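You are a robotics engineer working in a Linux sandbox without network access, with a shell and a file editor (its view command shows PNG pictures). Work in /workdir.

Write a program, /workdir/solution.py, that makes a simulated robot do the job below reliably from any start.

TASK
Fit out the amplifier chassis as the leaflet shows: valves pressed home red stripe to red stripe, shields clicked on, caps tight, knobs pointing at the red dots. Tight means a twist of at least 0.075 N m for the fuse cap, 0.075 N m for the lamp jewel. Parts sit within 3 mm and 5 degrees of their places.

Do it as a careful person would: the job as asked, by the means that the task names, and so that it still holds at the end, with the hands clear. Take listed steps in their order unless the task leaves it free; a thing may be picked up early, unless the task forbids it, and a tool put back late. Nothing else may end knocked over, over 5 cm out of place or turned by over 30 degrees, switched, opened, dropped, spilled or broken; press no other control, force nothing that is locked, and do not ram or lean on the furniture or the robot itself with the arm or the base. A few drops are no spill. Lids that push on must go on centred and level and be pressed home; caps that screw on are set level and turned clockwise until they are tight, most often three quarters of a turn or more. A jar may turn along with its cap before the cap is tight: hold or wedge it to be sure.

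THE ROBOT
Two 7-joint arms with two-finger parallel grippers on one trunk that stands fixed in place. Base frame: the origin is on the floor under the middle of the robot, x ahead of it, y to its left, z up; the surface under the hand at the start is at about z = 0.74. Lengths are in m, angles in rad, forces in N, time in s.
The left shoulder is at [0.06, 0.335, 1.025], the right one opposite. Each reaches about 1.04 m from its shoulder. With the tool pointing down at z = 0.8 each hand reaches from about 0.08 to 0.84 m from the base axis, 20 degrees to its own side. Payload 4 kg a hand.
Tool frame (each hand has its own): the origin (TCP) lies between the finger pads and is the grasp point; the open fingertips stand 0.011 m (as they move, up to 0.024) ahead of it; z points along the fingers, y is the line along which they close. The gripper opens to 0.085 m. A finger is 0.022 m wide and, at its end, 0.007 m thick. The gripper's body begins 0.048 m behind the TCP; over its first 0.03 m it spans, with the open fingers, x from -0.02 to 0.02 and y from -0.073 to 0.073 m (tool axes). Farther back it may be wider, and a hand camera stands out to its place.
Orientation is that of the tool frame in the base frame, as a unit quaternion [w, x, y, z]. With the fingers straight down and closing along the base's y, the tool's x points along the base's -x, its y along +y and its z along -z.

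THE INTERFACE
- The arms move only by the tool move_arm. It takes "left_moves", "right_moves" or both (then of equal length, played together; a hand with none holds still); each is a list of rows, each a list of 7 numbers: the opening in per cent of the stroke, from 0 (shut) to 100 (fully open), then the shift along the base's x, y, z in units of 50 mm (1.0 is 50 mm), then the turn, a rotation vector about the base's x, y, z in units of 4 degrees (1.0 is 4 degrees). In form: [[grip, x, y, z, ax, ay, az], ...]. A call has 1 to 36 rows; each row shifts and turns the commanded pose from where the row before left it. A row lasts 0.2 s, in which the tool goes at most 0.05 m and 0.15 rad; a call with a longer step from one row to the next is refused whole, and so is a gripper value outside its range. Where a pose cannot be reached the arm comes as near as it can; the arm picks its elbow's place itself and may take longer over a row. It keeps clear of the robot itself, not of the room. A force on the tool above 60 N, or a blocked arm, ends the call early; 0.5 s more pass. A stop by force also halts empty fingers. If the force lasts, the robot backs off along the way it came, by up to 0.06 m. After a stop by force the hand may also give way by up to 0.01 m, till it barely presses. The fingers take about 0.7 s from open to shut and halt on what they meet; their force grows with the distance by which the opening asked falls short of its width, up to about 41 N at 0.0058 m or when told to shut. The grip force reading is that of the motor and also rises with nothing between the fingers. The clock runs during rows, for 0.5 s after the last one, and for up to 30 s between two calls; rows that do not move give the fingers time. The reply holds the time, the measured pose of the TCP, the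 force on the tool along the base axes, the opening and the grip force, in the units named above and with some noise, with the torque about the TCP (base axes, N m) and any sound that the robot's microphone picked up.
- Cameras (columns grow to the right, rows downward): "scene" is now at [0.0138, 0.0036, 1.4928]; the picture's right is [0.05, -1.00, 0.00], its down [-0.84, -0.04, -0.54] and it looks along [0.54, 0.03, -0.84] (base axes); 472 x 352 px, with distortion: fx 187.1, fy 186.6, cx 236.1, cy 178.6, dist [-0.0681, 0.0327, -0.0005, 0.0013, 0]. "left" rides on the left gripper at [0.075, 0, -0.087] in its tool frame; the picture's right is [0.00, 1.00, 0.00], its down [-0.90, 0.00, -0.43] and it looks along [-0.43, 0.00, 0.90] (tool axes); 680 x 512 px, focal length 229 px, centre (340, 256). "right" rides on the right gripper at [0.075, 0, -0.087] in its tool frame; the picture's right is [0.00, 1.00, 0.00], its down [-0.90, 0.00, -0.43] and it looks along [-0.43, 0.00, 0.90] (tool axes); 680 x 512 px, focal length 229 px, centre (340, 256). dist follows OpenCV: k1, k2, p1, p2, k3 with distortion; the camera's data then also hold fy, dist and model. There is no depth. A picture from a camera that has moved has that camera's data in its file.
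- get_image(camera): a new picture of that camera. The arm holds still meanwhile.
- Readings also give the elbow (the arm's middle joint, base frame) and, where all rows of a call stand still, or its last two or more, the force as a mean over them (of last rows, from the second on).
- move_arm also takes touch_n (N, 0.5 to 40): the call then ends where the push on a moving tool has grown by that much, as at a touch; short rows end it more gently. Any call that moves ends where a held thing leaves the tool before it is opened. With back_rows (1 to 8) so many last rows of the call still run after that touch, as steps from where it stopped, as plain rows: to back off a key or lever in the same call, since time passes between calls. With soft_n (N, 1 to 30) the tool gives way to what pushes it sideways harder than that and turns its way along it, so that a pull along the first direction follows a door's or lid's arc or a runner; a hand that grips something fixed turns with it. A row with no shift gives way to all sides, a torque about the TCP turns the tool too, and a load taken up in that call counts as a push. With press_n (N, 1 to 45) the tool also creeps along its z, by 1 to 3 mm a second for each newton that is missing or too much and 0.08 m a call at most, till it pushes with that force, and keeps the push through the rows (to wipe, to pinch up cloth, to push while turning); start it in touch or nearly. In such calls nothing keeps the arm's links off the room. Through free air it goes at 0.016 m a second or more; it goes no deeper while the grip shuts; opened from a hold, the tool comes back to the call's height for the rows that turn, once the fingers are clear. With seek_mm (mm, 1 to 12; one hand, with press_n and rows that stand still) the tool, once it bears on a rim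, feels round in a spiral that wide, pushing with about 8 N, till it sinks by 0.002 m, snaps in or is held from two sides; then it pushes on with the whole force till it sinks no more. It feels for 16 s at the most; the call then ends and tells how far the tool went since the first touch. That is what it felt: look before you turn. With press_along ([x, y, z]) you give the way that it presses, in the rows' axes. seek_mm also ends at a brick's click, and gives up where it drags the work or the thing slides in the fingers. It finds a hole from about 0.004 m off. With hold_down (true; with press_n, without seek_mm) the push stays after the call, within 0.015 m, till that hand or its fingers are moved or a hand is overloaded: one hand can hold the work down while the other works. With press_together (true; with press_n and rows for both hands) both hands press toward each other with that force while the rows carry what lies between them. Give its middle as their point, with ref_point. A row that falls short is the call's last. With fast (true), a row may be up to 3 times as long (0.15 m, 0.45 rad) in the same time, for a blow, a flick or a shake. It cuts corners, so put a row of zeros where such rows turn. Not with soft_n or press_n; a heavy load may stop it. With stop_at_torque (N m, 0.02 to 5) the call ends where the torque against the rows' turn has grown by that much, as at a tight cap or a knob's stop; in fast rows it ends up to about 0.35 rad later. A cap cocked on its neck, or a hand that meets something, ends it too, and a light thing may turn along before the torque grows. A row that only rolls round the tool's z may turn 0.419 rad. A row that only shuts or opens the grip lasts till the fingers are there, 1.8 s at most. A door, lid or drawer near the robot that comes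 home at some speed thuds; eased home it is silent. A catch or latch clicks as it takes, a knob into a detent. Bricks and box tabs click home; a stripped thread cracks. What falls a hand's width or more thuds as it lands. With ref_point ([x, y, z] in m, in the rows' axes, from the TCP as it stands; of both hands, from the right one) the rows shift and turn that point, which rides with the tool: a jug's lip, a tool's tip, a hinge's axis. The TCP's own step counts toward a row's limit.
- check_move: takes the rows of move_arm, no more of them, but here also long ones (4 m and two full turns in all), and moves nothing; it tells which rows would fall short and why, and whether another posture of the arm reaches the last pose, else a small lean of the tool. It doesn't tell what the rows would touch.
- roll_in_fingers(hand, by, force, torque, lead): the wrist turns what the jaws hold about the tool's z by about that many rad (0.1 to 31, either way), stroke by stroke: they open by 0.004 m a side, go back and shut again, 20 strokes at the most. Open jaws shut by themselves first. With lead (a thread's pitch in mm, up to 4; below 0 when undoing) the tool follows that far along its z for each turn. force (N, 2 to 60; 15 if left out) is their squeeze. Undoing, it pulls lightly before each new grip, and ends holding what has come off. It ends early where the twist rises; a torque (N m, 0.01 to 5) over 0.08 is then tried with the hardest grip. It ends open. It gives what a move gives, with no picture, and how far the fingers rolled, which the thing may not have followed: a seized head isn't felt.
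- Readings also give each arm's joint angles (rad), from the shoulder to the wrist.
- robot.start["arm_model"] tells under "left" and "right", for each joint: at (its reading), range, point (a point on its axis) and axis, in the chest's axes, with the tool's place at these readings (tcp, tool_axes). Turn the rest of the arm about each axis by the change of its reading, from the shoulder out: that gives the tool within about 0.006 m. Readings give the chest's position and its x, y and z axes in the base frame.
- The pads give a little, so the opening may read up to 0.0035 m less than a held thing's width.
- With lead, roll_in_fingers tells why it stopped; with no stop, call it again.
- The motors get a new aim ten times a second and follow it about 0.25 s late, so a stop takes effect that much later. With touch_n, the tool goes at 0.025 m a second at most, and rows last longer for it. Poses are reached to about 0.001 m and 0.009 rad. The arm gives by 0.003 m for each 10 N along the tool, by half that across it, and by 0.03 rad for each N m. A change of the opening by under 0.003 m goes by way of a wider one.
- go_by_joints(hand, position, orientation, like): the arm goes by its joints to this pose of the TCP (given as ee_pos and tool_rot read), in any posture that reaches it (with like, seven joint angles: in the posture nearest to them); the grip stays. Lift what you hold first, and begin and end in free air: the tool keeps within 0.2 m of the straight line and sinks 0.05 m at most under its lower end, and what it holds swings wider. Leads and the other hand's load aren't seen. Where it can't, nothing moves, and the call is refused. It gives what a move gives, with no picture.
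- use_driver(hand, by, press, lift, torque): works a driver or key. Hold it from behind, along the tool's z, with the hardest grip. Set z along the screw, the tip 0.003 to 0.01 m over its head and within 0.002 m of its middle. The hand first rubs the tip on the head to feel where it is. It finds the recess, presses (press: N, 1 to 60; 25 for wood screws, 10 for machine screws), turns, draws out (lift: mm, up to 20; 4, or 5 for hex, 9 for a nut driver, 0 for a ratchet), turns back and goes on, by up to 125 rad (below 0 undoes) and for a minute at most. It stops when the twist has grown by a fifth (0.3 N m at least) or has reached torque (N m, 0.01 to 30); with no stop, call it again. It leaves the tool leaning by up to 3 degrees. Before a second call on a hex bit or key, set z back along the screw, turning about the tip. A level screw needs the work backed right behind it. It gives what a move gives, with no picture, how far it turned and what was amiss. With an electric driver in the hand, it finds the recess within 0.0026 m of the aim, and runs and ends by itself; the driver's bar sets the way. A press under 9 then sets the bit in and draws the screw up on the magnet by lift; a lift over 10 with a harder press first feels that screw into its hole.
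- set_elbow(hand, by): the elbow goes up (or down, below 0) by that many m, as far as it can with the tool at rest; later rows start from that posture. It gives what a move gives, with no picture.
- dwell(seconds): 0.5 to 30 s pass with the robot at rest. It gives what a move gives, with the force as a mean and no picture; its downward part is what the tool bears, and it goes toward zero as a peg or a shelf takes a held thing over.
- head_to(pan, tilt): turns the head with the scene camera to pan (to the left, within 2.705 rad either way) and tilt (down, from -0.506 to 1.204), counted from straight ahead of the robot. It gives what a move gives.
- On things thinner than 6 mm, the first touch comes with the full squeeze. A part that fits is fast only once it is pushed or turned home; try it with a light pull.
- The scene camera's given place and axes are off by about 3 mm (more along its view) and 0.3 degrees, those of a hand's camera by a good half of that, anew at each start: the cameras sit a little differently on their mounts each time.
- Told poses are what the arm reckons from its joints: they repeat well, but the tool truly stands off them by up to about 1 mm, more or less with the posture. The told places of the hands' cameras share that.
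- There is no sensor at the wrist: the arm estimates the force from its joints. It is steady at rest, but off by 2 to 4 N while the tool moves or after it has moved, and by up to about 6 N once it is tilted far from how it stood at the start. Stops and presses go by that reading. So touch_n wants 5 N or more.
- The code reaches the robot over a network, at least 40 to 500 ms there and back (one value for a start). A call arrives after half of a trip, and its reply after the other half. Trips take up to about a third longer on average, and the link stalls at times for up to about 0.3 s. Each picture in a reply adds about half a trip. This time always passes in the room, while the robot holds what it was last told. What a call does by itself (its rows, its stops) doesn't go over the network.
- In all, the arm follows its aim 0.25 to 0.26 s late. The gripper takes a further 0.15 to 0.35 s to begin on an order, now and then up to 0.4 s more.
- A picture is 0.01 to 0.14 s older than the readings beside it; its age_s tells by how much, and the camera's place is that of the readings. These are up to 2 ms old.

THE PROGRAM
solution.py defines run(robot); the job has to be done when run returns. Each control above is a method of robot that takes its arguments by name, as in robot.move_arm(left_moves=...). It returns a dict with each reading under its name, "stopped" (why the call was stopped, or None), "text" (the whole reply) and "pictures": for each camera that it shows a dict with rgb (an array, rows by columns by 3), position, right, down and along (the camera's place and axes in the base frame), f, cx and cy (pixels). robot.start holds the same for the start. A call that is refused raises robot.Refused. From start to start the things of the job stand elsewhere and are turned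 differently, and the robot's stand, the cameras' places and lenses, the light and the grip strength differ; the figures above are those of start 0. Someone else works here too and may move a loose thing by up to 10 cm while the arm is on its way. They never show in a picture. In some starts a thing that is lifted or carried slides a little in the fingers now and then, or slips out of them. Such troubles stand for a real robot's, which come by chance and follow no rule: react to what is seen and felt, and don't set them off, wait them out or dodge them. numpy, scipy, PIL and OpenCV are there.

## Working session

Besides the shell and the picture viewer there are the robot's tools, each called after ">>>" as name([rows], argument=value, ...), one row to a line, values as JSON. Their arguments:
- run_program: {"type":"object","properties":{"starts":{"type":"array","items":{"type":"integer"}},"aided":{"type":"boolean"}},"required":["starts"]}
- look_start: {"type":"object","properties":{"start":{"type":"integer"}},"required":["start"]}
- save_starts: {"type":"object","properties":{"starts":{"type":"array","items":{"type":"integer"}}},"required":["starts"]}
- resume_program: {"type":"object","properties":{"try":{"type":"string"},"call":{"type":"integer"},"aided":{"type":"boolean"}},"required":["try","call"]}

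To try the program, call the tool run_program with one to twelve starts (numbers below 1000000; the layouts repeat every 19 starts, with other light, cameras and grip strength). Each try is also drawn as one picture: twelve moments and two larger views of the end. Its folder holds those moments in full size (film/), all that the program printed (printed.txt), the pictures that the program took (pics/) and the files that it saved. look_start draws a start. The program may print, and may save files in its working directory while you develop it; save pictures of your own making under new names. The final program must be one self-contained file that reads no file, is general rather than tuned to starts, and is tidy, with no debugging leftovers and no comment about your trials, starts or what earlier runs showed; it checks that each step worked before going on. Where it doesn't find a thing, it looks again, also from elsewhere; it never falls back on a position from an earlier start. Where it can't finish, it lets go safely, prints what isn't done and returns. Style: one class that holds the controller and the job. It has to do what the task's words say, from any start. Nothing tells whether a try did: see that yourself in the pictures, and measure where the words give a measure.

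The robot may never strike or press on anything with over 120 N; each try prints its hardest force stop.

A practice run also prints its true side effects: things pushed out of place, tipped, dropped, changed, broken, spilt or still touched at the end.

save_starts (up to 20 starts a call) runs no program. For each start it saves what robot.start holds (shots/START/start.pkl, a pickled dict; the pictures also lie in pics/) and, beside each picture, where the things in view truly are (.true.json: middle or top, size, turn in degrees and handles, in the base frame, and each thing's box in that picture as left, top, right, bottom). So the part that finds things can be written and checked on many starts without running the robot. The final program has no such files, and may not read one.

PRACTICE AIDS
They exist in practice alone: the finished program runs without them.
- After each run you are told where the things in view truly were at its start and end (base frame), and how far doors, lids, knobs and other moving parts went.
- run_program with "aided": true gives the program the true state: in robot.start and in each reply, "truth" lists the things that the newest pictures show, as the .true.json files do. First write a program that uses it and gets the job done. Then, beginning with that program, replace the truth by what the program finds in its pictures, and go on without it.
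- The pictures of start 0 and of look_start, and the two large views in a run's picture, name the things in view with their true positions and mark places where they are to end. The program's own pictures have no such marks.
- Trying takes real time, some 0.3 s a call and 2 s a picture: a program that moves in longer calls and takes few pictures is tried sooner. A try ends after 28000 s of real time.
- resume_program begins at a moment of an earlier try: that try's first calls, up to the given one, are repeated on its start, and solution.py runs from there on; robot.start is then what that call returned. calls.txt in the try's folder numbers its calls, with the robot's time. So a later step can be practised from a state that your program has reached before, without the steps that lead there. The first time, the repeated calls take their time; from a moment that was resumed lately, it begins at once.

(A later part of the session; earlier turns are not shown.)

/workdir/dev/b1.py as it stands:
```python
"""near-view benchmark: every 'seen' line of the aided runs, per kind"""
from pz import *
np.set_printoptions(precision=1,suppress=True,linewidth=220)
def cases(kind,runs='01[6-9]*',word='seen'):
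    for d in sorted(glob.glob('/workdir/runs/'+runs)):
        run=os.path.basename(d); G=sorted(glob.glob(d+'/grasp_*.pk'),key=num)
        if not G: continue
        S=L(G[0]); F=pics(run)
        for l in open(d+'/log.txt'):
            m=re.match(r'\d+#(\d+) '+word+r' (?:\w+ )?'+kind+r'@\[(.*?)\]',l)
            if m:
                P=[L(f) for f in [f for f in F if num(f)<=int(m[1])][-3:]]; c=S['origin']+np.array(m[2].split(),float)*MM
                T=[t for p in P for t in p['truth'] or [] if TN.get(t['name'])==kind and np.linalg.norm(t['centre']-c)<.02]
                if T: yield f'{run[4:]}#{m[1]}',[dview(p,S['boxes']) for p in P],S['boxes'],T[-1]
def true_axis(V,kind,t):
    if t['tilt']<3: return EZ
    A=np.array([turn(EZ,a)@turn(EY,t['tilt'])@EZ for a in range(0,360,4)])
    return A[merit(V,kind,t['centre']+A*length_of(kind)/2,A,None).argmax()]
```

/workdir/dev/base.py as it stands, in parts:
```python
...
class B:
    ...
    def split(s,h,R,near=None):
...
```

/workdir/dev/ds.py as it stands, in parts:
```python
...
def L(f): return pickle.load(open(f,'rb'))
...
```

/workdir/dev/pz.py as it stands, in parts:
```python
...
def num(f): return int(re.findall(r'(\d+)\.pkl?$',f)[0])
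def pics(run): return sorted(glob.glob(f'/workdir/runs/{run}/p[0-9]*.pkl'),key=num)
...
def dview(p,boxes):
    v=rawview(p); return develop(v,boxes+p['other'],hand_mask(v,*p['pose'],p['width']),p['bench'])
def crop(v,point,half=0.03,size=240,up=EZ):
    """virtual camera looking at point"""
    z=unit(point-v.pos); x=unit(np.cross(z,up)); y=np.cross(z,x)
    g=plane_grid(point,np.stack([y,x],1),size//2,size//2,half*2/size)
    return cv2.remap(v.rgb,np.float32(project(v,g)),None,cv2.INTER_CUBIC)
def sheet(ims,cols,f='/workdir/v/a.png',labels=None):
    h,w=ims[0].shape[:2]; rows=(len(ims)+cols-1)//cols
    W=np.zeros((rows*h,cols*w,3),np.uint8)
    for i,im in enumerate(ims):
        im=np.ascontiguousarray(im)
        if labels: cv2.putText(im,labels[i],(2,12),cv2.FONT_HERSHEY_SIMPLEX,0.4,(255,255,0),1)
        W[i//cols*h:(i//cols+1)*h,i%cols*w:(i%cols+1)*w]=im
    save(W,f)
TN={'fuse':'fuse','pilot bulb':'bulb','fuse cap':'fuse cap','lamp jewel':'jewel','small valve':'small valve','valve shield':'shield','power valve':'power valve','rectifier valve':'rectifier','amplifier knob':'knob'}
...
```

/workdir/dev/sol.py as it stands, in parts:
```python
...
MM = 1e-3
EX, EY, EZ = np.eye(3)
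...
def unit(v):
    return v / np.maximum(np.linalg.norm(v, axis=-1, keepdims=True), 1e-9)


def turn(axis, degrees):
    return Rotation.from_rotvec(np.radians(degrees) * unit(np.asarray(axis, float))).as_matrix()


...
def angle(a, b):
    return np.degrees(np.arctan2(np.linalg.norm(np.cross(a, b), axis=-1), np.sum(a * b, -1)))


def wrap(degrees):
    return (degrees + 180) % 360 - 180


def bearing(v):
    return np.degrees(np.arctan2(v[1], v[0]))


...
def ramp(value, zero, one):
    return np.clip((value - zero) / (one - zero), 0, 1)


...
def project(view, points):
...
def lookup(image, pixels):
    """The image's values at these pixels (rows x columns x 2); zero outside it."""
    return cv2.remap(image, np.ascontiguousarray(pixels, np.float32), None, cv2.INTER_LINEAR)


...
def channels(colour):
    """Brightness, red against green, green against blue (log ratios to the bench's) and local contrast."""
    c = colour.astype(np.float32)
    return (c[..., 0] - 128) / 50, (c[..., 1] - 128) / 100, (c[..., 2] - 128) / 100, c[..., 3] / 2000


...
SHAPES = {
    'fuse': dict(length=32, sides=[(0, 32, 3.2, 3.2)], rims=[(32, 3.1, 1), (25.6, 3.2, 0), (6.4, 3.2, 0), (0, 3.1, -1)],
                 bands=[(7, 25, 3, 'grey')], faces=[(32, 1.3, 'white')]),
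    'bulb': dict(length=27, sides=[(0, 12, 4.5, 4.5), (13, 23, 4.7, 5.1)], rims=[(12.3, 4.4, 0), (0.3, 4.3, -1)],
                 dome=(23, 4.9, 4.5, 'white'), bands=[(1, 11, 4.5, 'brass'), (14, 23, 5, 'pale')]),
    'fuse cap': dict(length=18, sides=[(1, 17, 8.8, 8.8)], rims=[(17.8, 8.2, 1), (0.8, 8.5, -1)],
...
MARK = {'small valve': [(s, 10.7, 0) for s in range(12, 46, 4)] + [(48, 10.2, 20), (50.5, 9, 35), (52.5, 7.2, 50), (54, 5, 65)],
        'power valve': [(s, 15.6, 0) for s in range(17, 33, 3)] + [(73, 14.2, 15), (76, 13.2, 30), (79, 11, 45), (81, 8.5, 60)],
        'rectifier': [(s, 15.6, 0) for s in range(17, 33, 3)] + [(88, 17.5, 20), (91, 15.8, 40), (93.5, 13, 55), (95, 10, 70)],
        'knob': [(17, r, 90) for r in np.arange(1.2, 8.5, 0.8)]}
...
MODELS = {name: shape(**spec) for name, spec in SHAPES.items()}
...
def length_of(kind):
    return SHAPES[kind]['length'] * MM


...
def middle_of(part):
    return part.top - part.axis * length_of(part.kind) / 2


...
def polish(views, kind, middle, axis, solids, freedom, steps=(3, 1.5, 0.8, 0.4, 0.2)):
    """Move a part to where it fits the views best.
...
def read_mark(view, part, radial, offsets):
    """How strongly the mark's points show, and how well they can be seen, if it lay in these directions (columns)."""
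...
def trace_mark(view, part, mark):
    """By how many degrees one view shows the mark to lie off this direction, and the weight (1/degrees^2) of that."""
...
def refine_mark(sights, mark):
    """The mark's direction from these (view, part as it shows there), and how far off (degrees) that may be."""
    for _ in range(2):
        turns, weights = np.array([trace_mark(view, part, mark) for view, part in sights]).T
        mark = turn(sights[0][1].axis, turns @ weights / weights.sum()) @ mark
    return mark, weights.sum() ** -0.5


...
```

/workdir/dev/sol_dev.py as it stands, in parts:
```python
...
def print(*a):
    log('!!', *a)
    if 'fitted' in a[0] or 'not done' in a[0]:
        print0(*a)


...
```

```bash
cd /workdir && grep -E 'check (rect|power).*merr' runs/01[56]_*/log.txt | sed -E 's/runs.//; s/.log.txt//; s/\|err.*merr/merr/; s/ off.*//' ; grep -E 'load (rect|power|small).*merr' runs/01[56]_*/log.txt | sed -E 's/runs.//; s/.log.txt//; s/@.*merr/ merr/' | awk '{printf "%s %s %s %s/%s/%s; ", $1,$3,"", $(NF-4), $(NF-2), $NF} END{print ""}'
```

```text
015_start0:1531#967 check power valve@[  1 -68  42] tilt 1 tr 0.84 mark 178.6 merr -1.4
015_start0:1595#1003 check power valve@[  2 -19  42] tilt 0 tr 0.89 mark 179.6 merr -0.4
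015_start0:1610#1014 check power valve@[  2 -18  42] tilt 3 tr 0.92 mark 179.0 merr -1.0
015_start0:1634#1032 check power valve@[ -1 -18  43] tilt 0 tr 0.81 mark 176.7 merr -5.3
015_start0:1646#1041 check power valve@[  0 -16  41] tilt 2 tr 0.75 mark 178.7 merr -3.3
015_start0:1712#1078 check rectifier@[   1 -122   48] tilt 0 tr 0.80 mark -176.1 merr -0.1
015_start0:1728#1089 check rectifier@[   0 -122   49] tilt 1 tr 0.89 mark -175.6 merr 0.4
015_start0:1760#1109 check rectifier@[   0 -122   49] tilt 1 tr 0.89 mark -178.7 merr 0.3
015_start5:1698#1051 check power valve@[  0 -20  40] tilt 0 tr 0.78 mark 176.5 merr -2.5
015_start5:1719#1064 check power valve@[  1 -19  43] tilt 2 tr 0.91 mark -179.3 merr 1.7
015_start5:1746#1084 check power valve@[  2 -18  43] tilt 1 tr 0.72 mark 176.9 merr -3.1
015_start5:1852#1144 check power valve@[  1 -68  42] tilt 0 tr 0.98 mark 164.2 merr -0.8
015_start5:1859#1153 check power valve@[  1 -67  41] tilt 0 tr 0.70 mark 169.6 merr 4.6
015_start5:1880#1171 check power valve@[  1 -69  41] tilt 1 tr 0.72 mark 164.4 merr -9.6
015_start5:1890#1180 check power valve@[  1 -67  41] tilt 1 tr 0.90 mark 175.7 merr 1.7
015_start5:1919#1199 check power valve@[  1 -68  41] tilt 1 tr 0.88 mark 179.0 merr 1.0
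015_start5:2027#1261 check rectifier@[   2 -122   48] tilt 0 tr 0.95 mark -177.8 merr -2.8
016_start10:1267#678 check power valve@[  2 -69  43] tilt 2 tr 0.91 mark 179.8 merr 0.8 sg 0.51
016_start10:1286#689 check power valve@[  4 -69  41] tilt 0 tr 0.87 mark 176.5 merr -2.5 sg 0.47
016_start10:1320#708 check power valve@[  1 -68  41] tilt 0 tr 0.91 mark 179.1 merr -0.9 sg 0.49
016_start10:1378#745 check power valve@[  0 -19  41] tilt 0 tr 0.85 mark 179.4 merr -0.6 sg 0.73
016_start10:1437#779 check rectifier@[   0 -123   48] tilt 0 tr 0.89 mark -178.8 merr 1.2 sg 0.73
016_start12:1126#652 check power valve@[  2 -69  41] tilt 0 tr 0.83 mark 178.9 merr -2.1 sg 0.66
016_start12:1196#690 check power valve@[  0 -18  41] tilt 0 tr 0.78 mark -179.9 merr 1.1 sg 0.68
016_start12:1260#727 check rectifier@[   1 -122   48] tilt 0 tr 0.75 mark 173.3 merr -4.7 sg 0.82
016_start12:1273#736 check rectifier@[   1 -121   48] tilt 0 tr 0.85 mark 177.6 merr -0.4 sg 0.66
016_start13:1161#692 check power valve@[  2 -68  41] tilt 0 tr 0.98 mark -179.7 merr 0.3 sg 0.50
016_start13:1219#727 check power valve@[  0 -18  41] tilt 0 tr 0.83 mark -178.3 merr 1.7 sg 0.74
016_start13:1269#761 check rectifier@[   1 -122   48] tilt 0 tr 0.77 mark -178.2 merr 1.8 sg 0.65
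016_start17:1053#549 check power valve@[  3 -18  41] tilt 0 tr 0.85 mark 179.3 merr -0.7 sg 0.47
016_start17:1078#561 check power valve@[  2 -18  41] tilt 0 tr 0.82 mark -178.0 merr 2.0 sg 0.73
016_start17:1150#597 check power valve@[  0 -69  41] tilt 0 tr 0.63 mark 180.0 merr -0.0 sg 0.82
016_start17:1224#633 check rectifier@[   1 -122   48] tilt 0 tr 0.91 mark -179.0 merr 1.0 sg 0.56
016_start18:983#561 check power valve@[  1 -67  41] tilt 0 tr 0.82 mark 176.9 merr 0.9 sg 0.57
016_start18:1002#573 check power valve@[  0 -67  41] tilt 0 tr 0.80 mark 176.2 merr 0.2 sg 0.55
016_start18:1027#591 check power valve@[  0 -67  41] tilt 0 tr 0.84 mark -178.8 merr 0.2 sg 0.66
016_start18:1080#626 check power valve@[  1 -19  41] tilt 0 tr 0.80 mark 178.7 merr -0.3 sg 0.76
016_start18:1135#659 check rectifier@[   2 -124   48] tilt 0 tr 0.76 mark 177.7 merr -2.3 sg 0.76
016_start18:1153#670 check rectifier@[   1 -123   48] tilt 0 tr 0.86 mark -179.0 merr 1.0 sg 0.49
016_start8:1075#568 check power valve@[  0 -68  41] tilt 0 tr 0.81 mark 179.2 merr 3.2 sg 0.65
016_start8:1146#605 check power valve@[ -1 -18  41] tilt 0 tr 0.80 mark -177.9 merr 2.1 sg 0.78
016_start8:1208#640 check rectifier@[   0 -122   48] tilt 0 tr 0.86 mark 179.5 merr -0.5 sg 0.79
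015_start0:951#586 small  |/-1.50/0.51; 015_start0:1041#647 small  |/-1.00/0.49; 015_start0:1113#684 small  |/1.00/0.57; 015_start0:1234#775 small  |/0.50/0.54; 015_start0:1512#953 power  |/-0.50/0.68; 015_start0:1579#990 power  |/-1.00/0.69; 015_start0:1692#1064 rectifier  |/0.50/0.73; 015_start5:1146#731 small  |/-3.00/0.46; 015_start5:1240#794 small  |/1.50/0.54; 015_start5:1304#838 small  |/8.00/0.55; 015_start5:1538#979 power  |/-4.00/0.63; 015_start5:1678#1037 power  |/1.50/0.67; 015_start5:1832#1130 power  |/5.50/0.43; 015_start5:2008#1247 rectifier  |/-1.00/0.78; 016_start1:641#294 small  0.0/9.18/1.51; 016_start1:759#356 small  0.3/-5.38/3.27; 016_start10:570#289 small  -0.7/5.96/1.47; 016_start10:678#352 small  0.4/-1.85/5.88; 016_start10:941#492 small  13.9/-17.57/4.90; 016_start10:1245#664 power  0.9/1.60/0.75; 016_start10:1356#731 power  0.7/5.46/7.63; 016_start10:1410#765 rectifier  0.0/6.00/3.16; 016_start12:538#296 small  -0.1/-0.92/3.54; 016_start12:599#330 small  13.2/0.00/31.62; 016_start12:859#476 small  0.2/-4.89/5.84; 016_start12:1106#638 power  -0.0/-3.33/1.49; 016_start12:1174#676 power  -0.0/-0.77/2.91; 016_start12:1244#714 rectifier  2.2/-2.46/3.49; 016_start13:776#445 small  0.0/-2.64/1.54; 016_start13:828#479 small  0.0/-18.26/7.05; 016_start13:924#536 small  -1.1/9.22/4.30; 016_start13:1145#678 power  -0.6/-0.30/0.84; 016_start13:1200#713 power  0.3/-9.68/7.85; 016_start13:1247#747 rectifier  0.0/-2.62/3.60; 016_start17:576#292 small  0.3/-0.77/4.56; 016_start17:634#326 small  1.2/11.31/6.52; 016_start17:704#360 small  -2.1/-2.78/1.07; 016_start17:1033#535 power  0.0/-0.43/0.79; 016_start17:1124#584 power  -0.8/5.53/8.02; 016_start17:1197#619 rectifier  -0.0/-1.18/2.04; 016_start18:497#283 small  0.1/2.70/1.94; 016_start18:557#318 small  -3.2/6.24/5.14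; 016_start18:664#381 small  -0.2/4.45/6.23; 016_start18:950#546 power  3.4/-3.98/0.82; 016_start18:1063#613 power  0.1/-4.03/7.95; 016_start18:1114#646 rectifier  -0.2/-2.01/2.41; 016_start8:638#322 small  1.8/3.97/0.97; 016_start8:697#358 small  -0.3/0.16/1.89; 016_start8:804#415 small  1.9/0.00/31.62; 016_start8:1048#554 power  -0.2/4.06/0.70; 016_start8:1121#591 power  -0.2/3.61/5.20; 016_start8:1188#627 rectifier  0.2/12.01/3.63; 
```

```bash
cd /workdir/dev && export OMP_NUM_THREADS=1 OPENBLAS_NUM_THREADS=1 && cat > q13.py <<'E'
from pz import *
np.set_printoptions(precision=1,suppress=True,linewidth=220)
def checks(kinds,runs='01[6-9]*'):
    for f in sorted(glob.glob('/workdir/runs/'+runs+'/check_*.pk')):
        S=L(f); site=S['site']
        if site.kind not in kinds: continue
        run=f.split('/')[-2]; P=[L(g) for g in [g for g in pics(run) if num(g)<=num(f)][-3:]]
        T=[t for p in P for t in p['truth'] or [] if TN.get(t['name'])==site.kind and np.linalg.norm(t['centre']-middle_of(site))<.01]
        if T: yield f'{run[4:]}#{num(f)}',[dview(p,S['boxes']) for p in P],S,T[-1]
if __name__=='__main__':
    C=list(checks(('power valve','rectifier','small valve')))
    pickle.dump([(n,V,S['site'],t) for n,V,S,t in C if S['site'].kind!='small valve'],open('../v/oct.pk','wb'))
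    pickle.dump([(n,V,S['site'],t) for n,V,S,t in C if S['site'].kind=='small valve'],open('../v/nov.pk','wb'))
    ims,lab=[],[]
    for n,V,S,t in C:
        p=S['site'].part
        if p.kind=='small valve': continue
        tm=turn(EZ,t['yaw']-90)@EX; s=''
        for v in V:
            q=polish([v],p.kind,middle_of(p),p.axis,None,'sidle',(0.25,0.1)); a,w=trace_mark(v,q,tm)
            s+=f' | az{wrap(bearing(v.pos-p.top)-180):.0f} el{90-angle(v.pos-p.top,EZ):.0f} sid{np.linalg.norm(q.top-p.top)*1000:.1f} {a:.1f}/{w**-.5:.1f}'
        print(n,p.kind[:3],t['yaw'],t['tilt'],f'{wrap(bearing(p.mark)-bearing(tm)):.1f}',s)
        if n in('start8#568','start12#727','start18#659'):
            for v in V: ims.append(crop(v,middle_of(p),0.055,330)); lab.append(n)
    sheet(ims,3,labels=lab)
E
python3 q13.py
```

```text
start10#678 pow -91.0 3 0.8  | az-4 el54 sid0.0 -0.2/0.8 | az1 el30 sid0.1 1.4/0.7 | az-110 el65 sid0.3 5.1/3.6
start10#689 pow -91.0 3 -2.5  | az-1 el32 sid0.1 -2.6/0.7 | az178 el80 sid0.2 -2.6/1.1 | az1 el32 sid0.0 -2.3/0.7
start10#708 pow -90.0 0 -0.9  | az2 el56 sid0.1 -0.7/0.8 | az-2 el31 sid0.0 -1.0/0.7 | az167 el64 sid0.0 -1.0/2.1
start10#745 pow -90.0 1 -0.6  | az77 el56 sid0.5 1.8/3.5 | az-3 el42 sid0.3 -1.0/0.8 | az160 el65 sid0.0 2.1/2.7
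start10#779 rec -90.0 0 1.2  | az57 el54 sid0.8 -0.1/2.0 | az-6 el53 sid0.5 1.4/0.7 | az-116 el32 sid0.1 6.3/6.3
start12#652 pow -89.0 2 -2.1  | az-25 el57 sid0.0 -3.0/1.9 | az-5 el34 sid0.3 -2.2/0.8 | az-105 el57 sid0.1 4.4/4.0
start12#690 pow -91.0 0 1.1  | az55 el56 sid0.1 6.2/2.7 | az2 el58 sid0.2 0.6/0.7 | az152 el70 sid0.1 2.5/3.1
start12#727 rec -92.0 1 -4.7  | az53 el57 sid0.3 -2.4/2.7 | az-15 el65 sid0.3 -4.4/1.1 | az117 el43 sid0.0 -11.9/4.4
start12#736 rec -92.0 1 -0.4  | az-12 el54 sid0.2 1.0/0.9 | az117 el44 sid0.0 -9.8/4.5 | az8 el50 sid0.5 -1.7/0.9
start13#692 pow -90.0 1 0.3  | az-6 el55 sid0.1 -0.4/0.9 | az-9 el61 sid0.3 3.0/1.0 | az-4 el29 sid0.5 -0.7/0.7
start13#727 pow -90.0 0 1.7  | az70 el55 sid0.4 5.3/3.5 | az-2 el55 sid0.2 1.6/0.7 | az-155 el43 sid0.0 2.7/4.2
start13#761 rec -90.0 1 1.8  | az63 el56 sid0.2 1.0/2.2 | az-2 el50 sid0.3 1.5/0.7 | az-133 el54 sid0.4 10.1/3.5
start17#549 pow -90.0 2 -0.7  | az4 el55 sid0.6 -2.2/0.8 | az-8 el64 sid0.1 -0.6/1.0 | az-4 el30 sid0.1 0.2/0.7
start17#561 pow -90.0 2 2.0  | az-6 el53 sid0.3 2.4/0.8 | az119 el34 sid0.1 -7.4/7.4 | az-14 el55 sid0.0 1.8/1.2
start17#597 pow -90.0 1 -0.0  | az-82 el31 sid0.5 9.9/6.7 | az4 el51 sid0.2 -0.3/0.8 | az-115 el38 sid0.0 8.4/7.5
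start17#633 rec -90.0 0 1.0  | az25 el20 sid0.0 -0.7/1.4 | az2 el53 sid0.1 1.3/0.7 | az-89 el63 sid0.3 2.5/2.3
start18#561 pow -94.0 1 0.9  | az1 el30 sid0.2 2.0/0.9 | az-4 el51 sid0.1 -0.1/0.8 | az-88 el28 sid0.5 14.4/8.0
start18#573 pow -94.0 1 0.2  | az-1 el31 sid0.2 0.9/0.8 | az158 el67 sid0.0 -6.0/2.4 | az-1 el59 sid0.3 0.2/0.9
start18#591 pow -89.0 1 0.2  | az-16 el59 sid0.3 1.4/1.5 | az3 el55 sid0.4 0.1/0.7 | az106 el41 sid0.0 -12.4/6.4
start18#626 pow -91.0 1 -0.3  | az91 el79 sid0.3 -1.8/3.0 | az-5 el40 sid0.0 -0.6/0.8 | az-127 el66 sid0.3 9.4/3.8
start18#659 rec -90.0 2 -2.3  | az-55 el26 sid0.1 -3.3/2.3 | az-9 el53 sid0.1 -2.2/0.9 | az-89 el29 sid0.2 14.5/8.2
start18#670 rec -90.0 2 1.0  | az0 el30 sid0.0 0.7/0.7 | az123 el46 sid0.1 -0.7/4.0 | az-0 el59 sid0.2 1.3/0.7
start8#568 pow -94.0 0 3.2  | az1 el61 sid0.6 3.9/0.9 | az-10 el64 sid0.1 2.0/0.9 | az103 el35 sid0.3 -0.0/7.5
start8#605 pow -90.0 0 2.1  | az67 el60 sid0.1 2.0/3.3 | az-2 el66 sid0.0 2.1/0.8 | az-176 el34 sid0.0 0.0/31.6
start8#640 rec -90.0 0 -0.5  | az-64 el58 sid0.4 1.3/2.3 | az10 el69 sid0.5 -0.6/0.9 | az174 el37 sid0.1 -1.7/2.1
```

View /workdir/v/a.png

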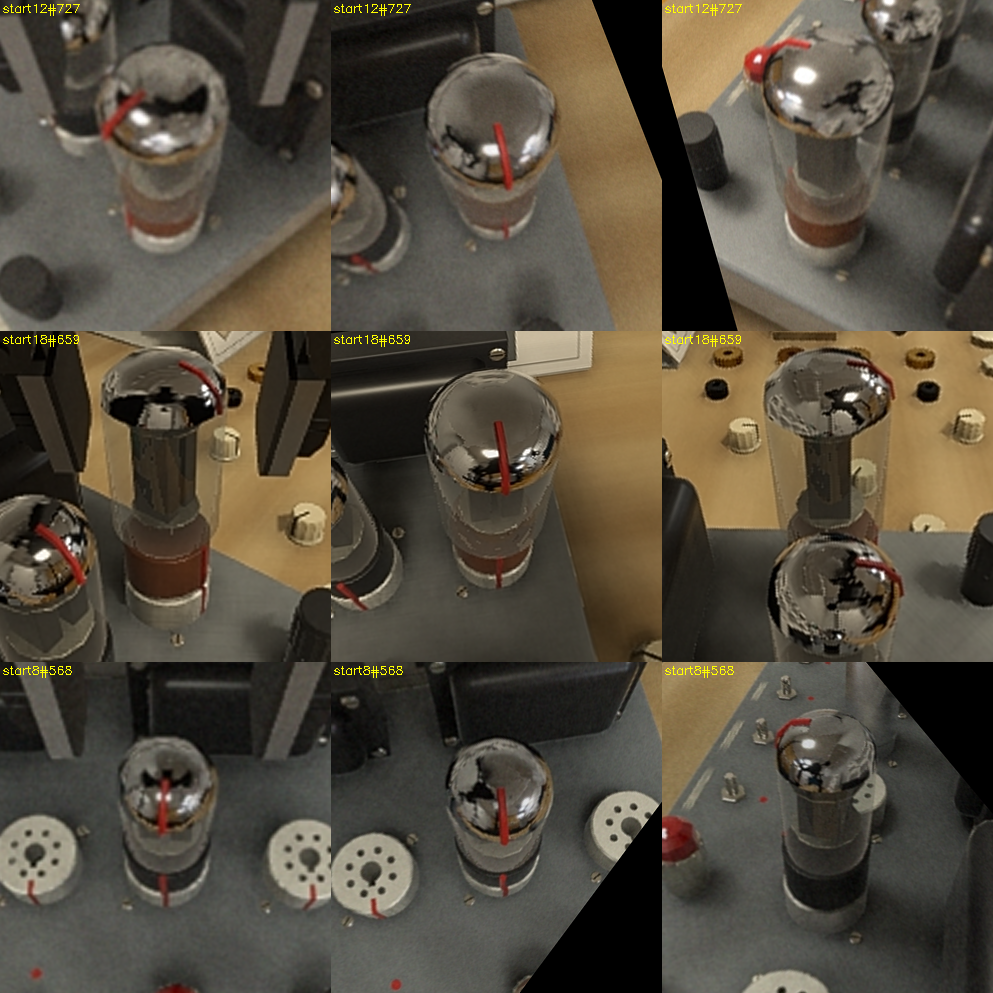

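```bash
cd /workdir/dev && export OMP_NUM_THREADS=1 OPENBLAS_NUM_THREADS=1 && cat > q14.py <<'E'
from pz import *
np.set_printoptions(precision=2,suppress=True,linewidth=220)
C={n:(V,s,t) for n,V,s,t in L('../v/oct.pk')}
def over(v,p,mark,half=0.05,size=500):
    m=middle_of(p); im=np.ascontiguousarray(crop(v,m,half,size))
    z=unit(m-v.pos); x=unit(np.cross(z,EZ)); y=np.cross(z,x)
    def px(P):
        d=P-v.pos; P=v.pos+d*(((m-v.pos)@z)/(d@z))[:,None]; return np.column_stack([(P-m)@x,(P-m)@y])/(half*2/size)+size//2
    M=MODELS[p.kind]; eye=unit(v.pos-p.top); cos=eye@p.axis; sin=np.sqrt(1-cos*cos); tw=unit(eye-cos*p.axis); up=(sin*p.axis-cos*tw)*np.hypot(M.squash*sin,cos)
    P=M.points@np.stack([p.top,p.axis,tw,np.cross(p.axis,tw),up])
    for q in px(P): cv2.circle(im,tuple(np.int32(q*16)),16,(0,255,0),-1,cv2.LINE_AA,4)
    s,r,_=np.array(MARK[p.kind],float).T
    for q in px(p.top+np.outer(s*MM-length_of(p.kind),p.axis)+np.outer(r*MM,mark)): cv2.circle(im,tuple(np.int32(q*16)),16,(0,255,255),-1,cv2.LINE_AA,4)
    return im
if __name__=='__main__':
    ims=[]
    for n,k in (('start8#568',0),('start12#727',1),('start18#659',0),('start18#659',2)):
        V,s,t=C[n]; p=s.part; q=polish([V[k]],p.kind,middle_of(p),p.axis,None,'sidle',(0.25,0.1)); print((q.top-p.top)*1000)
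        ims.append(over(V[k],q,turn(EZ,t['yaw']-90)@EX))
    sheet(ims,2)
E
python3 q14.py
```

```text
[-0.01  0.6   0.  ]
[-0.09 -0.34  0.  ]
[-0.08 -0.06  0.  ]
[0.15 0.   0.  ]
```

View /workdir/v/a.png

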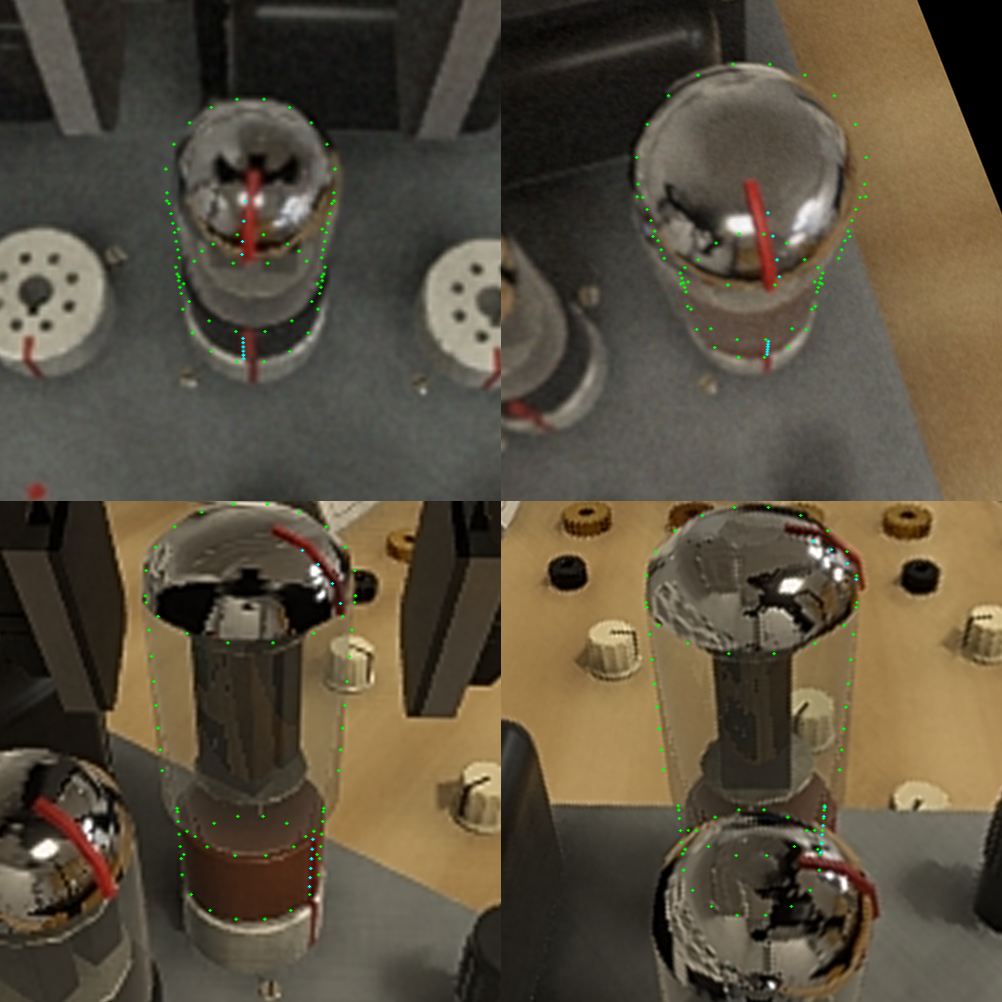

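```bash
cd /workdir/dev && export OMP_NUM_THREADS=1 OPENBLAS_NUM_THREADS=1 && cat > q15.py <<'E'
from b1 import *
ims=[]; ALL={}
for kind in ('small valve','power valve','rectifier'):
    C=[c for c in cases(kind) if c[3]['tilt']<1]; ALL[kind]=C
    tot=0;n=0; Ln=SHAPES[kind]['length']
    r,s=np.meshgrid(np.arange(-2,22,0.1),np.arange(Ln+6,Ln-24,-0.1))
    for name,V,B,t in C:
        mk=turn(EZ,t['yaw']-90)@EX
        p=polish(V,kind,np.array(t['centre']),EZ,None,'slide',(0.4,0.2))
        for v in V:
            az=abs(wrap(bearing(v.pos-p.top)-bearing(mk)))
            if 45<az<125:
                P=p.top+(s[...,None]-Ln)*MM*EZ+r[...,None]*MM*mk
                red=channels(lookup(v.colour,project(v,P)))[1]; tot=tot+np.clip(red,-.2,1); n+=1
    m=tot/n; print(kind,len(C),n)
    for ang in range(-10,100,10):
        spec=SHAPES[kind]['dome']; d=np.linspace(0.6,1.5,200); rr=d*spec[1]*np.cos(np.radians(ang)); ss=spec[0]+d*spec[2]*np.sin(np.radians(ang))
        val=cv2.remap(np.float32(m),np.float32((rr+2)*10)[None],np.float32((Ln+6-ss)*10)[None],cv2.INTER_LINEAR)[0]; w=np.maximum(val-0.6*val.max(),0)+1e-9
        print(f'  {ang}: s {ss@w/w.sum():.1f} r {rr@w/w.sum():.1f} v {val.max():.2f}',end='')
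    print()
    ims.append(np.uint8(np.clip((m+.2)*300,0,255))[...,None].repeat(3,2))
sheet(ims,3); pickle.dump(ALL,open('../v/standing.pk','wb'))
E
python3 q15.py
```

```text
small valve 15 6
  -10: s 44.4 r 10.9 v 0.33  0: s 46.0 r 10.8 v 0.39  10: s 47.5 r 10.6 v 0.46  20: s 49.0 r 10.1 v 0.55  30: s 50.4 r 9.3 v 0.69  40: s 51.7 r 8.3 v 0.63  50: s 52.9 r 7.0 v 0.63  60: s 53.8 r 5.5 v 0.63  70: s 54.7 r 3.8 v 0.50  80: s 54.8 r 1.9 v -0.04  90: s 54.9 r 0.0 v -0.07
power valve 12 6
  -10: s 68.7 r 15.0 v -0.06  0: s 71.0 r 16.0 v 0.06  10: s 73.3 r 15.3 v 0.32  20: s 75.5 r 14.4 v 0.59  30: s 77.5 r 13.1 v 0.76  40: s 79.4 r 11.7 v 0.71  50: s 81.1 r 9.8 v 0.71  60: s 81.9 r 7.3 v 0.74  70: s 82.9 r 5.0 v 0.45  80: s 83.9 r 2.6 v 0.00  90: s 84.1 r 0.0 v 0.00
rectifier 6 1
  -10: s 83.9 r 18.5 v 0.00  0: s 86.0 r 18.9 v 0.33  10: s 88.1 r 18.6 v 0.40  20: s 90.1 r 17.6 v 0.67  30: s 92.0 r 16.1 v 0.78  40: s 93.6 r 14.1 v 0.69  50: s 95.1 r 11.9 v 0.85  60: s 95.8 r 8.8 v 0.86  70: s 96.5 r 6.0 v 0.55  80: s 97.9 r 3.3 v 0.00  90: s 98.1 r 0.0 v 0.00
```

View /workdir/v/a.png

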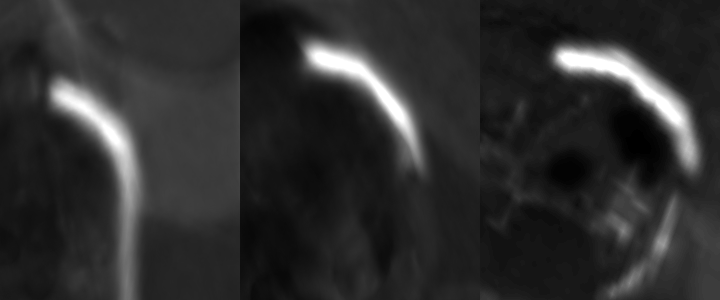

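```bash
cd /workdir/dev && export OMP_NUM_THREADS=1 OPENBLAS_NUM_THREADS=1 && cat > q16.py <<'E'
from pz import *
import sol
np.set_printoptions(precision=1,suppress=True,linewidth=220)
D={'oct':[(V,s.part,t) for n,V,s,t in L('../v/oct.pk')],'nov':[(V,s.part,t) for n,V,s,t in L('../v/nov.pk') if s.part is not None],
   'std':[(V,polish(V,k,np.array(t['centre']),EZ,None,'slide',(0.8,0.4,0.2)),t) for k,C in L('../v/standing.pk').items() for n,V,B,t in C]}
S={k:[([(v,polish([v],p.kind,middle_of(p),p.axis,None,'sidle',(0.25,0.1))) for v in V],[(v,p) for v in V],t) for V,p,t in C] for k,C in D.items()}
def dense(pts,step=1.0):
    pts=np.array(pts,float); d=np.r_[0,np.cumsum(np.linalg.norm(np.diff(pts,axis=0),axis=1))]; u=np.arange(0,d[-1]+.01,step)
    s,r=np.interp(u,d,pts[:,0]),np.interp(u,d,pts[:,1]); return list(zip(s,r,np.degrees(np.arctan2(-np.gradient(r),np.gradient(s)))))
DOME={'small valve':[(46,10.8),(49,10.1),(51.7,8.3),(53.8,5.5),(54.4,4.2)],'power valve':[(73.3,15.2),(77.5,13.1),(81,9.8),(82.3,5.8)],'rectifier':[(88.1,18.6),(92,16.1),(95.1,11.9),(96,7.2)]}
BODY={'small valve':[(s,10.8,0) for s in range(12,46,4)],'power valve':[(s,15.8,0) for s in range(17,33,3)],'rectifier':[(s,15.8,0) for s in range(17,33,3)]}
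def make(noise,sh0,tilt,ask=1.2):
    def trace_mark(view, part, mark):
        side, offsets = np.cross(part.axis, mark), np.linspace(-3.5, 3.5, 29)
        value, weight = sol.read_mark(view, part, mark, offsets[:, None] * MM * side)
        ridge = value - np.maximum(value[:, :4].min(1), value[:, -4:].min(1))[:, None]
        height = ridge[:, 4:-4].max(1)
        share = np.maximum(ridge - 0.5 * height[:, None], 1e-9) ** 2 * (abs(offsets) < 3.1)
        aside = share @ offsets / share.sum(1)
        weight = weight[:, 6:-6].min(1) * ramp(height, 0.1, 0.5) / noise ** 2
        askew = unit(np.cross(part.axis, view.pos - middle_of(part))) @ mark
        shift = np.hypot(sh0, ask * askew); s,r,_=np.array(MARK[part.kind]).T
        terms = np.column_stack([np.radians(r), np.ones(len(aside)), np.radians(s-0.7*SHAPES[part.kind]['length'])])
        trusted = weight
        for _ in range(3):
            spread = np.linalg.inv(terms.T * trusted @ terms + np.diag([1e-3, shift ** -2, tilt**-2]))
            fit = spread @ (terms.T * trusted @ aside)
            trusted = weight / (1 + ((aside - terms @ fit) / 0.4) ** 2)
        return fit[0], 1 / spread[0, 0]
    sol.trace_mark=trace_mark
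def ev(tag,which=0):
    s=tag
    for k,C in S.items():
        E=[]
        for c in C:
            tm=turn(EZ,c[2]['yaw']-90)@EX; m,sg=sol.refine_mark(c[which],turn(EZ,3)@tm); E.append((wrap(bearing(m)-bearing(tm)),sg))
        E=np.array(E); s+=f' | {k} rms {np.sqrt((E[:,0]**2).mean()):.2f} max {abs(E[:,0]).max():.1f} sg {np.median(E[:,1]):.2f}'
    print(s)
if __name__=='__main__':
    ev('old')
    for body in (1,0):
        for k in DOME: MARK[k]=BODY[k]*body+dense(DOME[k],1.5)
        for noise,sh,tilt in ((.25,.15,.01),(.25,.4,.01),(.25,.4,1),(.15,.4,1),(.15,.7,1),(.15,2,2)):
            make(noise,sh,tilt); ev(f'body{body} {noise} {sh} {tilt} sidle'); ev(f'body{body} {noise} {sh} {tilt} joint',1)
E
python3 q16.py
```

```text
old | oct rms 1.69 max 4.7 sg 0.66 | nov rms 0.86 max 2.1 sg 0.85 | std rms 0.67 max 2.2 sg 0.69
body1 0.25 0.15 0.01 sidle | oct rms 1.35 max 3.0 sg 0.54 | nov rms 0.96 max 2.6 sg 0.80 | std rms 0.70 max 1.9 sg 0.60
body1 0.25 0.15 0.01 joint | oct rms 1.41 max 3.1 sg 0.53 | nov rms 1.04 max 3.0 sg 0.79 | std rms 0.66 max 1.2 sg 0.60
body1 0.25 0.4 0.01 sidle | oct rms 1.46 max 3.5 sg 0.68 | nov rms 2.41 max 4.9 sg 1.14 | std rms 0.92 max 2.1 sg 0.71
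body1 0.25 0.4 0.01 joint | oct rms 1.50 max 3.5 sg 0.68 | nov rms 2.38 max 4.3 sg 1.13 | std rms 0.84 max 1.9 sg 0.70
body1 0.25 0.4 1 sidle | oct rms 1.30 max 3.5 sg 0.71 | nov rms 1.45 max 2.7 sg 1.28 | std rms 0.94 max 2.0 sg 0.77
body1 0.25 0.4 1 joint | oct rms 1.34 max 3.5 sg 0.71 | nov rms 1.47 max 3.5 sg 1.27 | std rms 0.83 max 2.1 sg 0.77
body1 0.15 0.4 1 sidle | oct rms 1.40 max 3.9 sg 0.49 | nov rms 1.88 max 3.7 sg 0.87 | std rms 1.12 max 2.6 sg 0.51
body1 0.15 0.4 1 joint | oct rms 1.42 max 3.9 sg 0.49 | nov rms 1.88 max 4.0 sg 0.87 | std rms 1.01 max 2.7 sg 0.51
body1 0.15 0.7 1 sidle | oct rms 1.47 max 4.0 sg 0.52 | nov rms 2.21 max 4.5 sg 0.93 | std rms 1.24 max 2.9 sg 0.54
body1 0.15 0.7 1 joint | oct rms 1.50 max 4.0 sg 0.52 | nov rms 2.19 max 4.5 sg 0.93 | std rms 1.16 max 3.0 sg 0.54
body1 0.15 2 2 sidle | oct rms 1.49 max 4.2 sg 0.54 | nov rms 2.36 max 4.9 sg 0.99 | std rms 1.33 max 3.1 sg 0.60
body1 0.15 2 2 joint | oct rms 1.52 max 4.1 sg 0.54 | nov rms 2.32 max 4.9 sg 0.99 | std rms 1.26 max 3.2 sg 0.61
body0 0.25 0.15 0.01 sidle | oct rms 1.45 max 3.1 sg 0.56 | nov rms 1.16 max 2.3 sg 0.92 | std rms 0.81 max 2.1 sg 0.64
body0 0.25 0.15 0.01 joint | oct rms 1.55 max 3.4 sg 0.56 | nov rms 1.28 max 2.9 sg 0.92 | std rms 0.75 max 1.9 sg 0.63
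body0 0.25 0.4 0.01 sidle | oct rms 1.32 max 3.6 sg 0.71 | nov rms 1.70 max 3.1 sg 1.30 | std rms 1.03 max 2.4 sg 0.73
body0 0.25 0.4 0.01 joint | oct rms 1.35 max 3.6 sg 0.71 | nov rms 1.70 max 3.8 sg 1.29 | std rms 0.91 max 2.5 sg 0.73
body0 0.25 0.4 1 sidle | oct rms 1.31 max 3.6 sg 0.72 | nov rms 1.60 max 3.1 sg 1.36 | std rms 0.99 max 2.2 sg 0.79
body0 0.25 0.4 1 joint | oct rms 1.35 max 3.6 sg 0.72 | nov rms 1.61 max 3.8 sg 1.35 | std rms 0.88 max 2.3 sg 0.79
body0 0.15 0.4 1 sidle | oct rms 1.35 max 4.0 sg 0.53 | nov rms 2.15 max 3.9 sg 1.01 | std rms 1.13 max 2.7 sg 0.58
body0 0.15 0.4 1 joint | oct rms 1.41 max 4.0 sg 0.53 | nov rms 2.12 max 4.3 sg 1.00 | std rms 1.01 max 2.7 sg 0.58
body0 0.15 0.7 1 sidle | oct rms 1.51 max 4.4 sg 0.61 | nov rms 2.78 max 5.0 sg 1.12 | std rms 1.30 max 3.2 sg 0.67
body0 0.15 0.7 1 joint | oct rms 1.58 max 4.4 sg 0.61 | nov rms 2.75 max 5.1 sg 1.12 | std rms 1.20 max 3.2 sg 0.66
body0 0.15 2 2 sidle | oct rms 1.99 max 4.6 sg 0.91 | nov rms 3.59 max 6.9 sg 1.58 | std rms 1.87 max 5.6 sg 1.03
body0 0.15 2 2 joint | oct rms 1.98 max 4.7 sg 0.91 | nov rms 3.54 max 6.9 sg 1.58 | std rms 1.81 max 5.5 sg 1.04
```

```bash
cd /workdir/dev && export OMP_NUM_THREADS=1 OPENBLAS_NUM_THREADS=1 && cat > q17.py <<'E'
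from q16 import *
np.set_printoptions(precision=2,suppress=True,linewidth=250)
for k in DOME: MARK[k]=BODY[k][1::2]+dense(DOME[k],1.5)
for key in ('oct','nov'):
  for sid,jo,t in S[key][:(25 if key=='oct' else 14)]:
    tm=turn(EZ,t['yaw']-90)@EX
    for (view,part),(_,p0) in zip(sid,jo):
        az=wrap(bearing(view.pos-part.top)-bearing(tm))
        if abs(az)>20: continue
        side, offsets = np.cross(part.axis, tm), np.linspace(-3.5, 3.5, 29)
        value, weight = sol.read_mark(view, part, tm, offsets[:, None] * MM * side)
        ridge = value - np.maximum(value[:, :4].min(1), value[:, -4:].min(1))[:, None]
        height = ridge[:, 4:-4].max(1)
        share = np.maximum(ridge - 0.5 * height[:, None], 1e-9) ** 2 * (abs(offsets) < 3.1)
        aside = share @ offsets / share.sum(1)
        print(part.kind[:3],t['yaw'],t['tilt'],f'az{az:4.0f} el{90-angle(view.pos-part.top,EZ):.0f} d{np.linalg.norm(view.pos-part.top)*1000:.0f}',' '.join(f'{a:5.2f}' if h>.2 else '  .  ' for a,h in zip(aside,height)))
E
python3 q17.py
```

```text
pow -91.0 3 az  -3 el54 d135  0.05 -0.02  0.05 -0.14 -0.10 -0.23 -0.33 -0.20 -0.02  0.18  0.11 -0.07 -0.43
pow -91.0 3 az   2 el30 d127  0.58  0.45  0.33  0.17  0.11 -0.01  0.05  0.26  0.51  0.17  0.30  0.05 -0.09
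pow -91.0 3 az   0 el32 d128 -1.00 -0.79 -0.71 -0.05 -0.13 -0.10 -0.04 -0.01  0.05 -0.03 -0.10 -0.01  0.08
pow -91.0 3 az   2 el32 d129 -0.90 -0.78 -0.67  0.06 -0.03 -0.02  0.04  0.08  0.40  0.55  0.45  0.50  0.15
pow -90.0 0 az   2 el56 d132 -0.05 -0.22 -0.20 -0.05 -0.04 -0.20 -0.14 -0.15 -0.06  0.21  0.22  0.22  0.29
pow -90.0 0 az  -2 el31 d137 -0.40 -0.33 -0.22 -0.23 -0.25 -0.27 -0.14 -0.07  0.06 -0.22 -0.17 -0.12 -0.11
pow -90.0 1 az  -3 el42 d120 -0.67 -0.48 -0.64  0.18  0.19  0.24  0.36  0.22  0.29  0.33  0.31 -0.07  0.09
rec -90.0 0 az  -6 el53 d104  0.34  0.38  0.33  0.28  0.57  0.37  0.31  0.26  0.30  0.70  0.55  0.39  0.37
pow -89.0 2 az  -5 el34 d135 -0.61 -0.55 -0.72 -0.91 -0.82 -0.96 -0.96 -0.91 -0.71 -0.73 -1.02 -1.03 -0.93
pow -91.0 0 az   3 el58 d107  0.11  0.12  0.02  0.26  0.27  0.34  0.33  0.29  0.01  0.12  0.32  0.34  0.37
rec -92.0 1 az -13 el65 d114 -0.76 -0.89 -0.97 -1.64 -1.68 -1.62 -1.52 -1.56 -1.45 -1.26 -1.29 -1.33 -1.45
rec -92.0 1 az -10 el54 d113  1.09  0.68   .    0.24  0.18  0.39  0.30  0.39  0.37  0.37  0.34  0.43  0.38
rec -92.0 1 az   9 el50 d147  0.18 -0.08 -0.08 -0.25 -0.60 -0.47 -0.56 -0.66 -0.59 -0.53 -0.52 -0.38 -0.55
pow -90.0 1 az  -6 el55 d137 -0.13 -0.15 -0.16  0.13  0.04  0.03 -0.17 -0.05  0.03  0.37  0.59  0.25  0.31
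pow -90.0 1 az  -8 el61 d117  0.70  0.83  0.73  0.79  0.84  1.06  0.81  0.69  0.73  0.88  1.26  0.98  0.61
pow -90.0 1 az  -4 el29 d143 -0.13 -0.25 -0.25 -0.31 -0.04 -0.21 -0.18 -0.00  0.58  0.33 -0.14 -0.11 -0.11
pow -90.0 0 az  -2 el55 d106  0.18  0.46  0.49  0.37  0.39  0.45  0.37  0.29  0.31  0.29  0.37  0.36  0.32
rec -90.0 1 az  -2 el50 d103 -0.10 -0.15 -0.20  0.51  0.49  0.59  0.49  0.44  0.74  0.73  0.48  0.41  0.43
pow -90.0 2 az   3 el55 d135 -0.87 -0.82 -0.65 -0.21 -0.11 -0.33 -0.35 -0.34 -0.26 -0.15 -0.05 -0.01  0.22
pow -90.0 2 az  -9 el64 d115  0.03 -0.01 -0.10 -0.11 -0.14 -0.53 -0.08 -0.13 -0.10 -0.01  0.20  0.25 -0.11
pow -90.0 2 az  -4 el30 d139 -0.19  0.10 -0.08  0.26  0.26  0.20  0.20  0.19  0.51  0.38 -0.02  0.29  0.31
pow -90.0 2 az  -5 el53 d106  0.84  0.83  0.61  0.50  0.37  0.57  0.64  0.67  0.42  0.60  0.88  0.62  0.51
pow -90.0 2 az -14 el55 d106  0.75  0.68  0.60  0.48  0.29  0.22  0.39  0.30  0.35  0.51  0.77  0.69  0.64
pow -90.0 1 az   4 el51 d118 -1.02 -0.64 -0.60  0.16  0.01  0.02  0.21  0.20  0.44  0.45  0.54  0.45  0.26
rec -90.0 0 az   3 el53 d109  0.29  0.27  0.24  0.47  0.41  0.49  0.56  0.31  0.47  0.66  0.64  0.44  0.43
pow -94.0 1 az   5 el30 d146  1.02  0.94  0.56 -0.19 -0.19 -0.14 -0.06 -0.38 -0.95 -0.14 -0.22 -0.21 -0.24
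pow -94.0 1 az  -0 el51 d109  0.88  0.72  0.56 -0.33 -0.16 -0.25 -0.44  0.10 -0.13 -0.07 -0.20 -0.31 -0.32
pow -94.0 1 az   3 el31 d133  0.45  0.37  0.33 -0.41 -0.45 -0.52 -0.42 -0.66 -0.59 -0.30 -0.42 -0.53 -0.55
pow -94.0 1 az   3 el59 d127  0.88  0.76  0.64  0.03 -0.03  0.04 -0.09 -0.15 -0.25 -0.15 -0.10 -0.16 -0.15
pow -89.0 1 az -16 el59 d147  0.49  0.60  0.41  0.16  0.12 -0.00  0.27  0.27  0.19  0.51  0.88  0.73  0.53
pow -89.0 1 az   2 el55 d108  0.43  0.44  0.33 -0.03 -0.15 -0.22 -0.10  0.05 -0.10  0.13  0.19  0.02 -0.15
pow -91.0 1 az  -4 el40 d116 -0.69 -0.65 -0.47  0.22  0.42  0.51  0.48  0.52  0.66  1.00  0.71  0.63  0.65
rec -90.0 2 az  -9 el53 d111 -1.11 -1.24 -1.53 -0.78 -0.70 -0.60 -0.50 -0.75 -0.77 -0.34 -0.30 -0.29 -0.39
rec -90.0 2 az   0 el30 d130 -0.65 -0.52 -0.50  0.43  0.40  0.44  0.46  0.73  0.97  0.85  0.87  0.67  0.59
rec -90.0 2 az  -1 el59 d123 -0.75 -0.69 -0.63  0.39  0.31  0.37  0.43  0.46  0.55  0.64  0.80  0.88  0.95
pow -94.0 0 az   6 el61 d145  1.59  1.08  1.15  0.87  1.06  1.36  0.56  0.78  0.95  0.91  0.89  1.01  1.14
pow -94.0 0 az  -6 el64 d102  0.92  0.63  0.57  0.34  0.38  0.35  0.37  0.33  0.11  0.07  0.41  0.39  0.36
pow -90.0 0 az  -2 el66 d102  0.60  0.50  0.46  0.41  0.52  0.55  0.52  0.34  0.30  0.43  0.56  0.66  0.56
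rec -90.0 0 az   9 el69 d107  0.03 -0.06 -0.10 -0.03 -0.11 -0.18 -0.09 -0.09 -0.01  0.04 -0.03 -0.03  0.15
sma -100.0 2 az   7 el41 d132  0.04 -0.09 -0.12 -0.08 -0.23 -0.21 -0.06  0.02 -0.01 -0.37 -0.83 -0.57
sma -100.0 2 az   9 el44 d122  0.23  0.24  0.29  0.22  0.23  0.30  0.25  0.36  0.24 -0.14 -0.32  0.27
sma -100.0 2 az   5 el64 d127  0.87  0.48  0.46  0.33  0.40  0.39  0.44  0.33  0.36  0.35 -0.08 -0.29
sma -92.0 1 az   7 el31 d126 -0.33 -0.18 -0.03 -0.03  0.16  0.17  0.17  0.14  0.21 -0.11  0.13  0.77
sma -90.0 1 az  12 el58 d116  0.06  0.03  0.08  0.12  0.21  0.19  0.12  0.11  0.40  0.16  0.02 -0.06
sma -94.0 0 az  18 el60 d152  1.33  0.60  0.60  0.38  0.44  0.42  0.45  0.37  0.57  0.40 -0.04 -0.30
sma -94.0 0 az   4 el32 d126  0.03 -0.22 -0.18 -0.30 -0.34 -0.36 -0.30 -0.31 -0.48 -0.54 -0.19 -0.13
sma -94.0 0 az   5 el68 d108  0.58  0.37  0.12  0.00 -0.06 -0.10 -0.11 -0.01 -0.13 -0.15 -0.14 -0.25
sma -94.0 0 az  -4 el51 d137  0.20 -0.08 -0.03 -0.15 -0.20 -0.26 -0.07 -0.16 -0.17 -0.11 -0.25 -0.32
sma -91.0 0 az   4 el68 d107  0.35  0.37  0.28  0.28  0.27  0.29  0.30  0.28  0.17  0.29  0.35  0.25
sma -91.0 0 az   1 el31 d128  0.09  0.11  0.15 -0.02  0.08  0.02  0.07  0.07  0.09 -0.10  0.19  0.30
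sma -91.0 1 az   4 el53 d119  0.05  0.00  0.12  0.20  0.33  0.29  0.45  0.57  0.13  0.59  0.45  0.48
sma -103.0 0 az  12 el40 d132  0.01  0.13  0.14 -0.02  0.04  0.08 -0.09  0.03  0.04 -0.33 -0.49 -0.10
sma -103.0 0 az   3 el56 d120  0.43  0.29  0.27  0.22  0.25  0.41  0.22  0.15 -0.05 -0.24 -0.06  0.02
sma -103.0 0 az   9 el53 d120  0.24  0.10  0.17  0.07  0.14  0.46  0.20 -0.20  0.54  0.25 -0.02  0.01
sma -91.0 2 az   3 el61 d116  0.27  0.09  0.02 -0.14 -0.25 -0.30 -0.35 -0.17 -0.03 -0.37 -0.36 -0.41
sma -90.0 1 az  -8 el61 d118 -0.22 -0.05  0.18  0.39  0.50  0.60  0.61  0.79  0.72  0.33  0.87  1.08
sma -103.0 2 az  16 el45 d128  0.51  0.25 -0.10 -0.34 -0.51 -0.31 -0.70 -0.81 -0.65 -0.85 -1.01 -1.00
sma -103.0 2 az   2 el59 d120  0.88  0.54  0.26 -0.07 -0.26 -0.33 -0.32 -0.44 -0.41 -0.31 -0.57 -1.07
sma -103.0 2 az   5 el55 d122  0.65  0.30  0.07 -0.21 -0.45 -0.51 -0.43 -0.62 -0.56 -0.97 -1.03 -1.03
```

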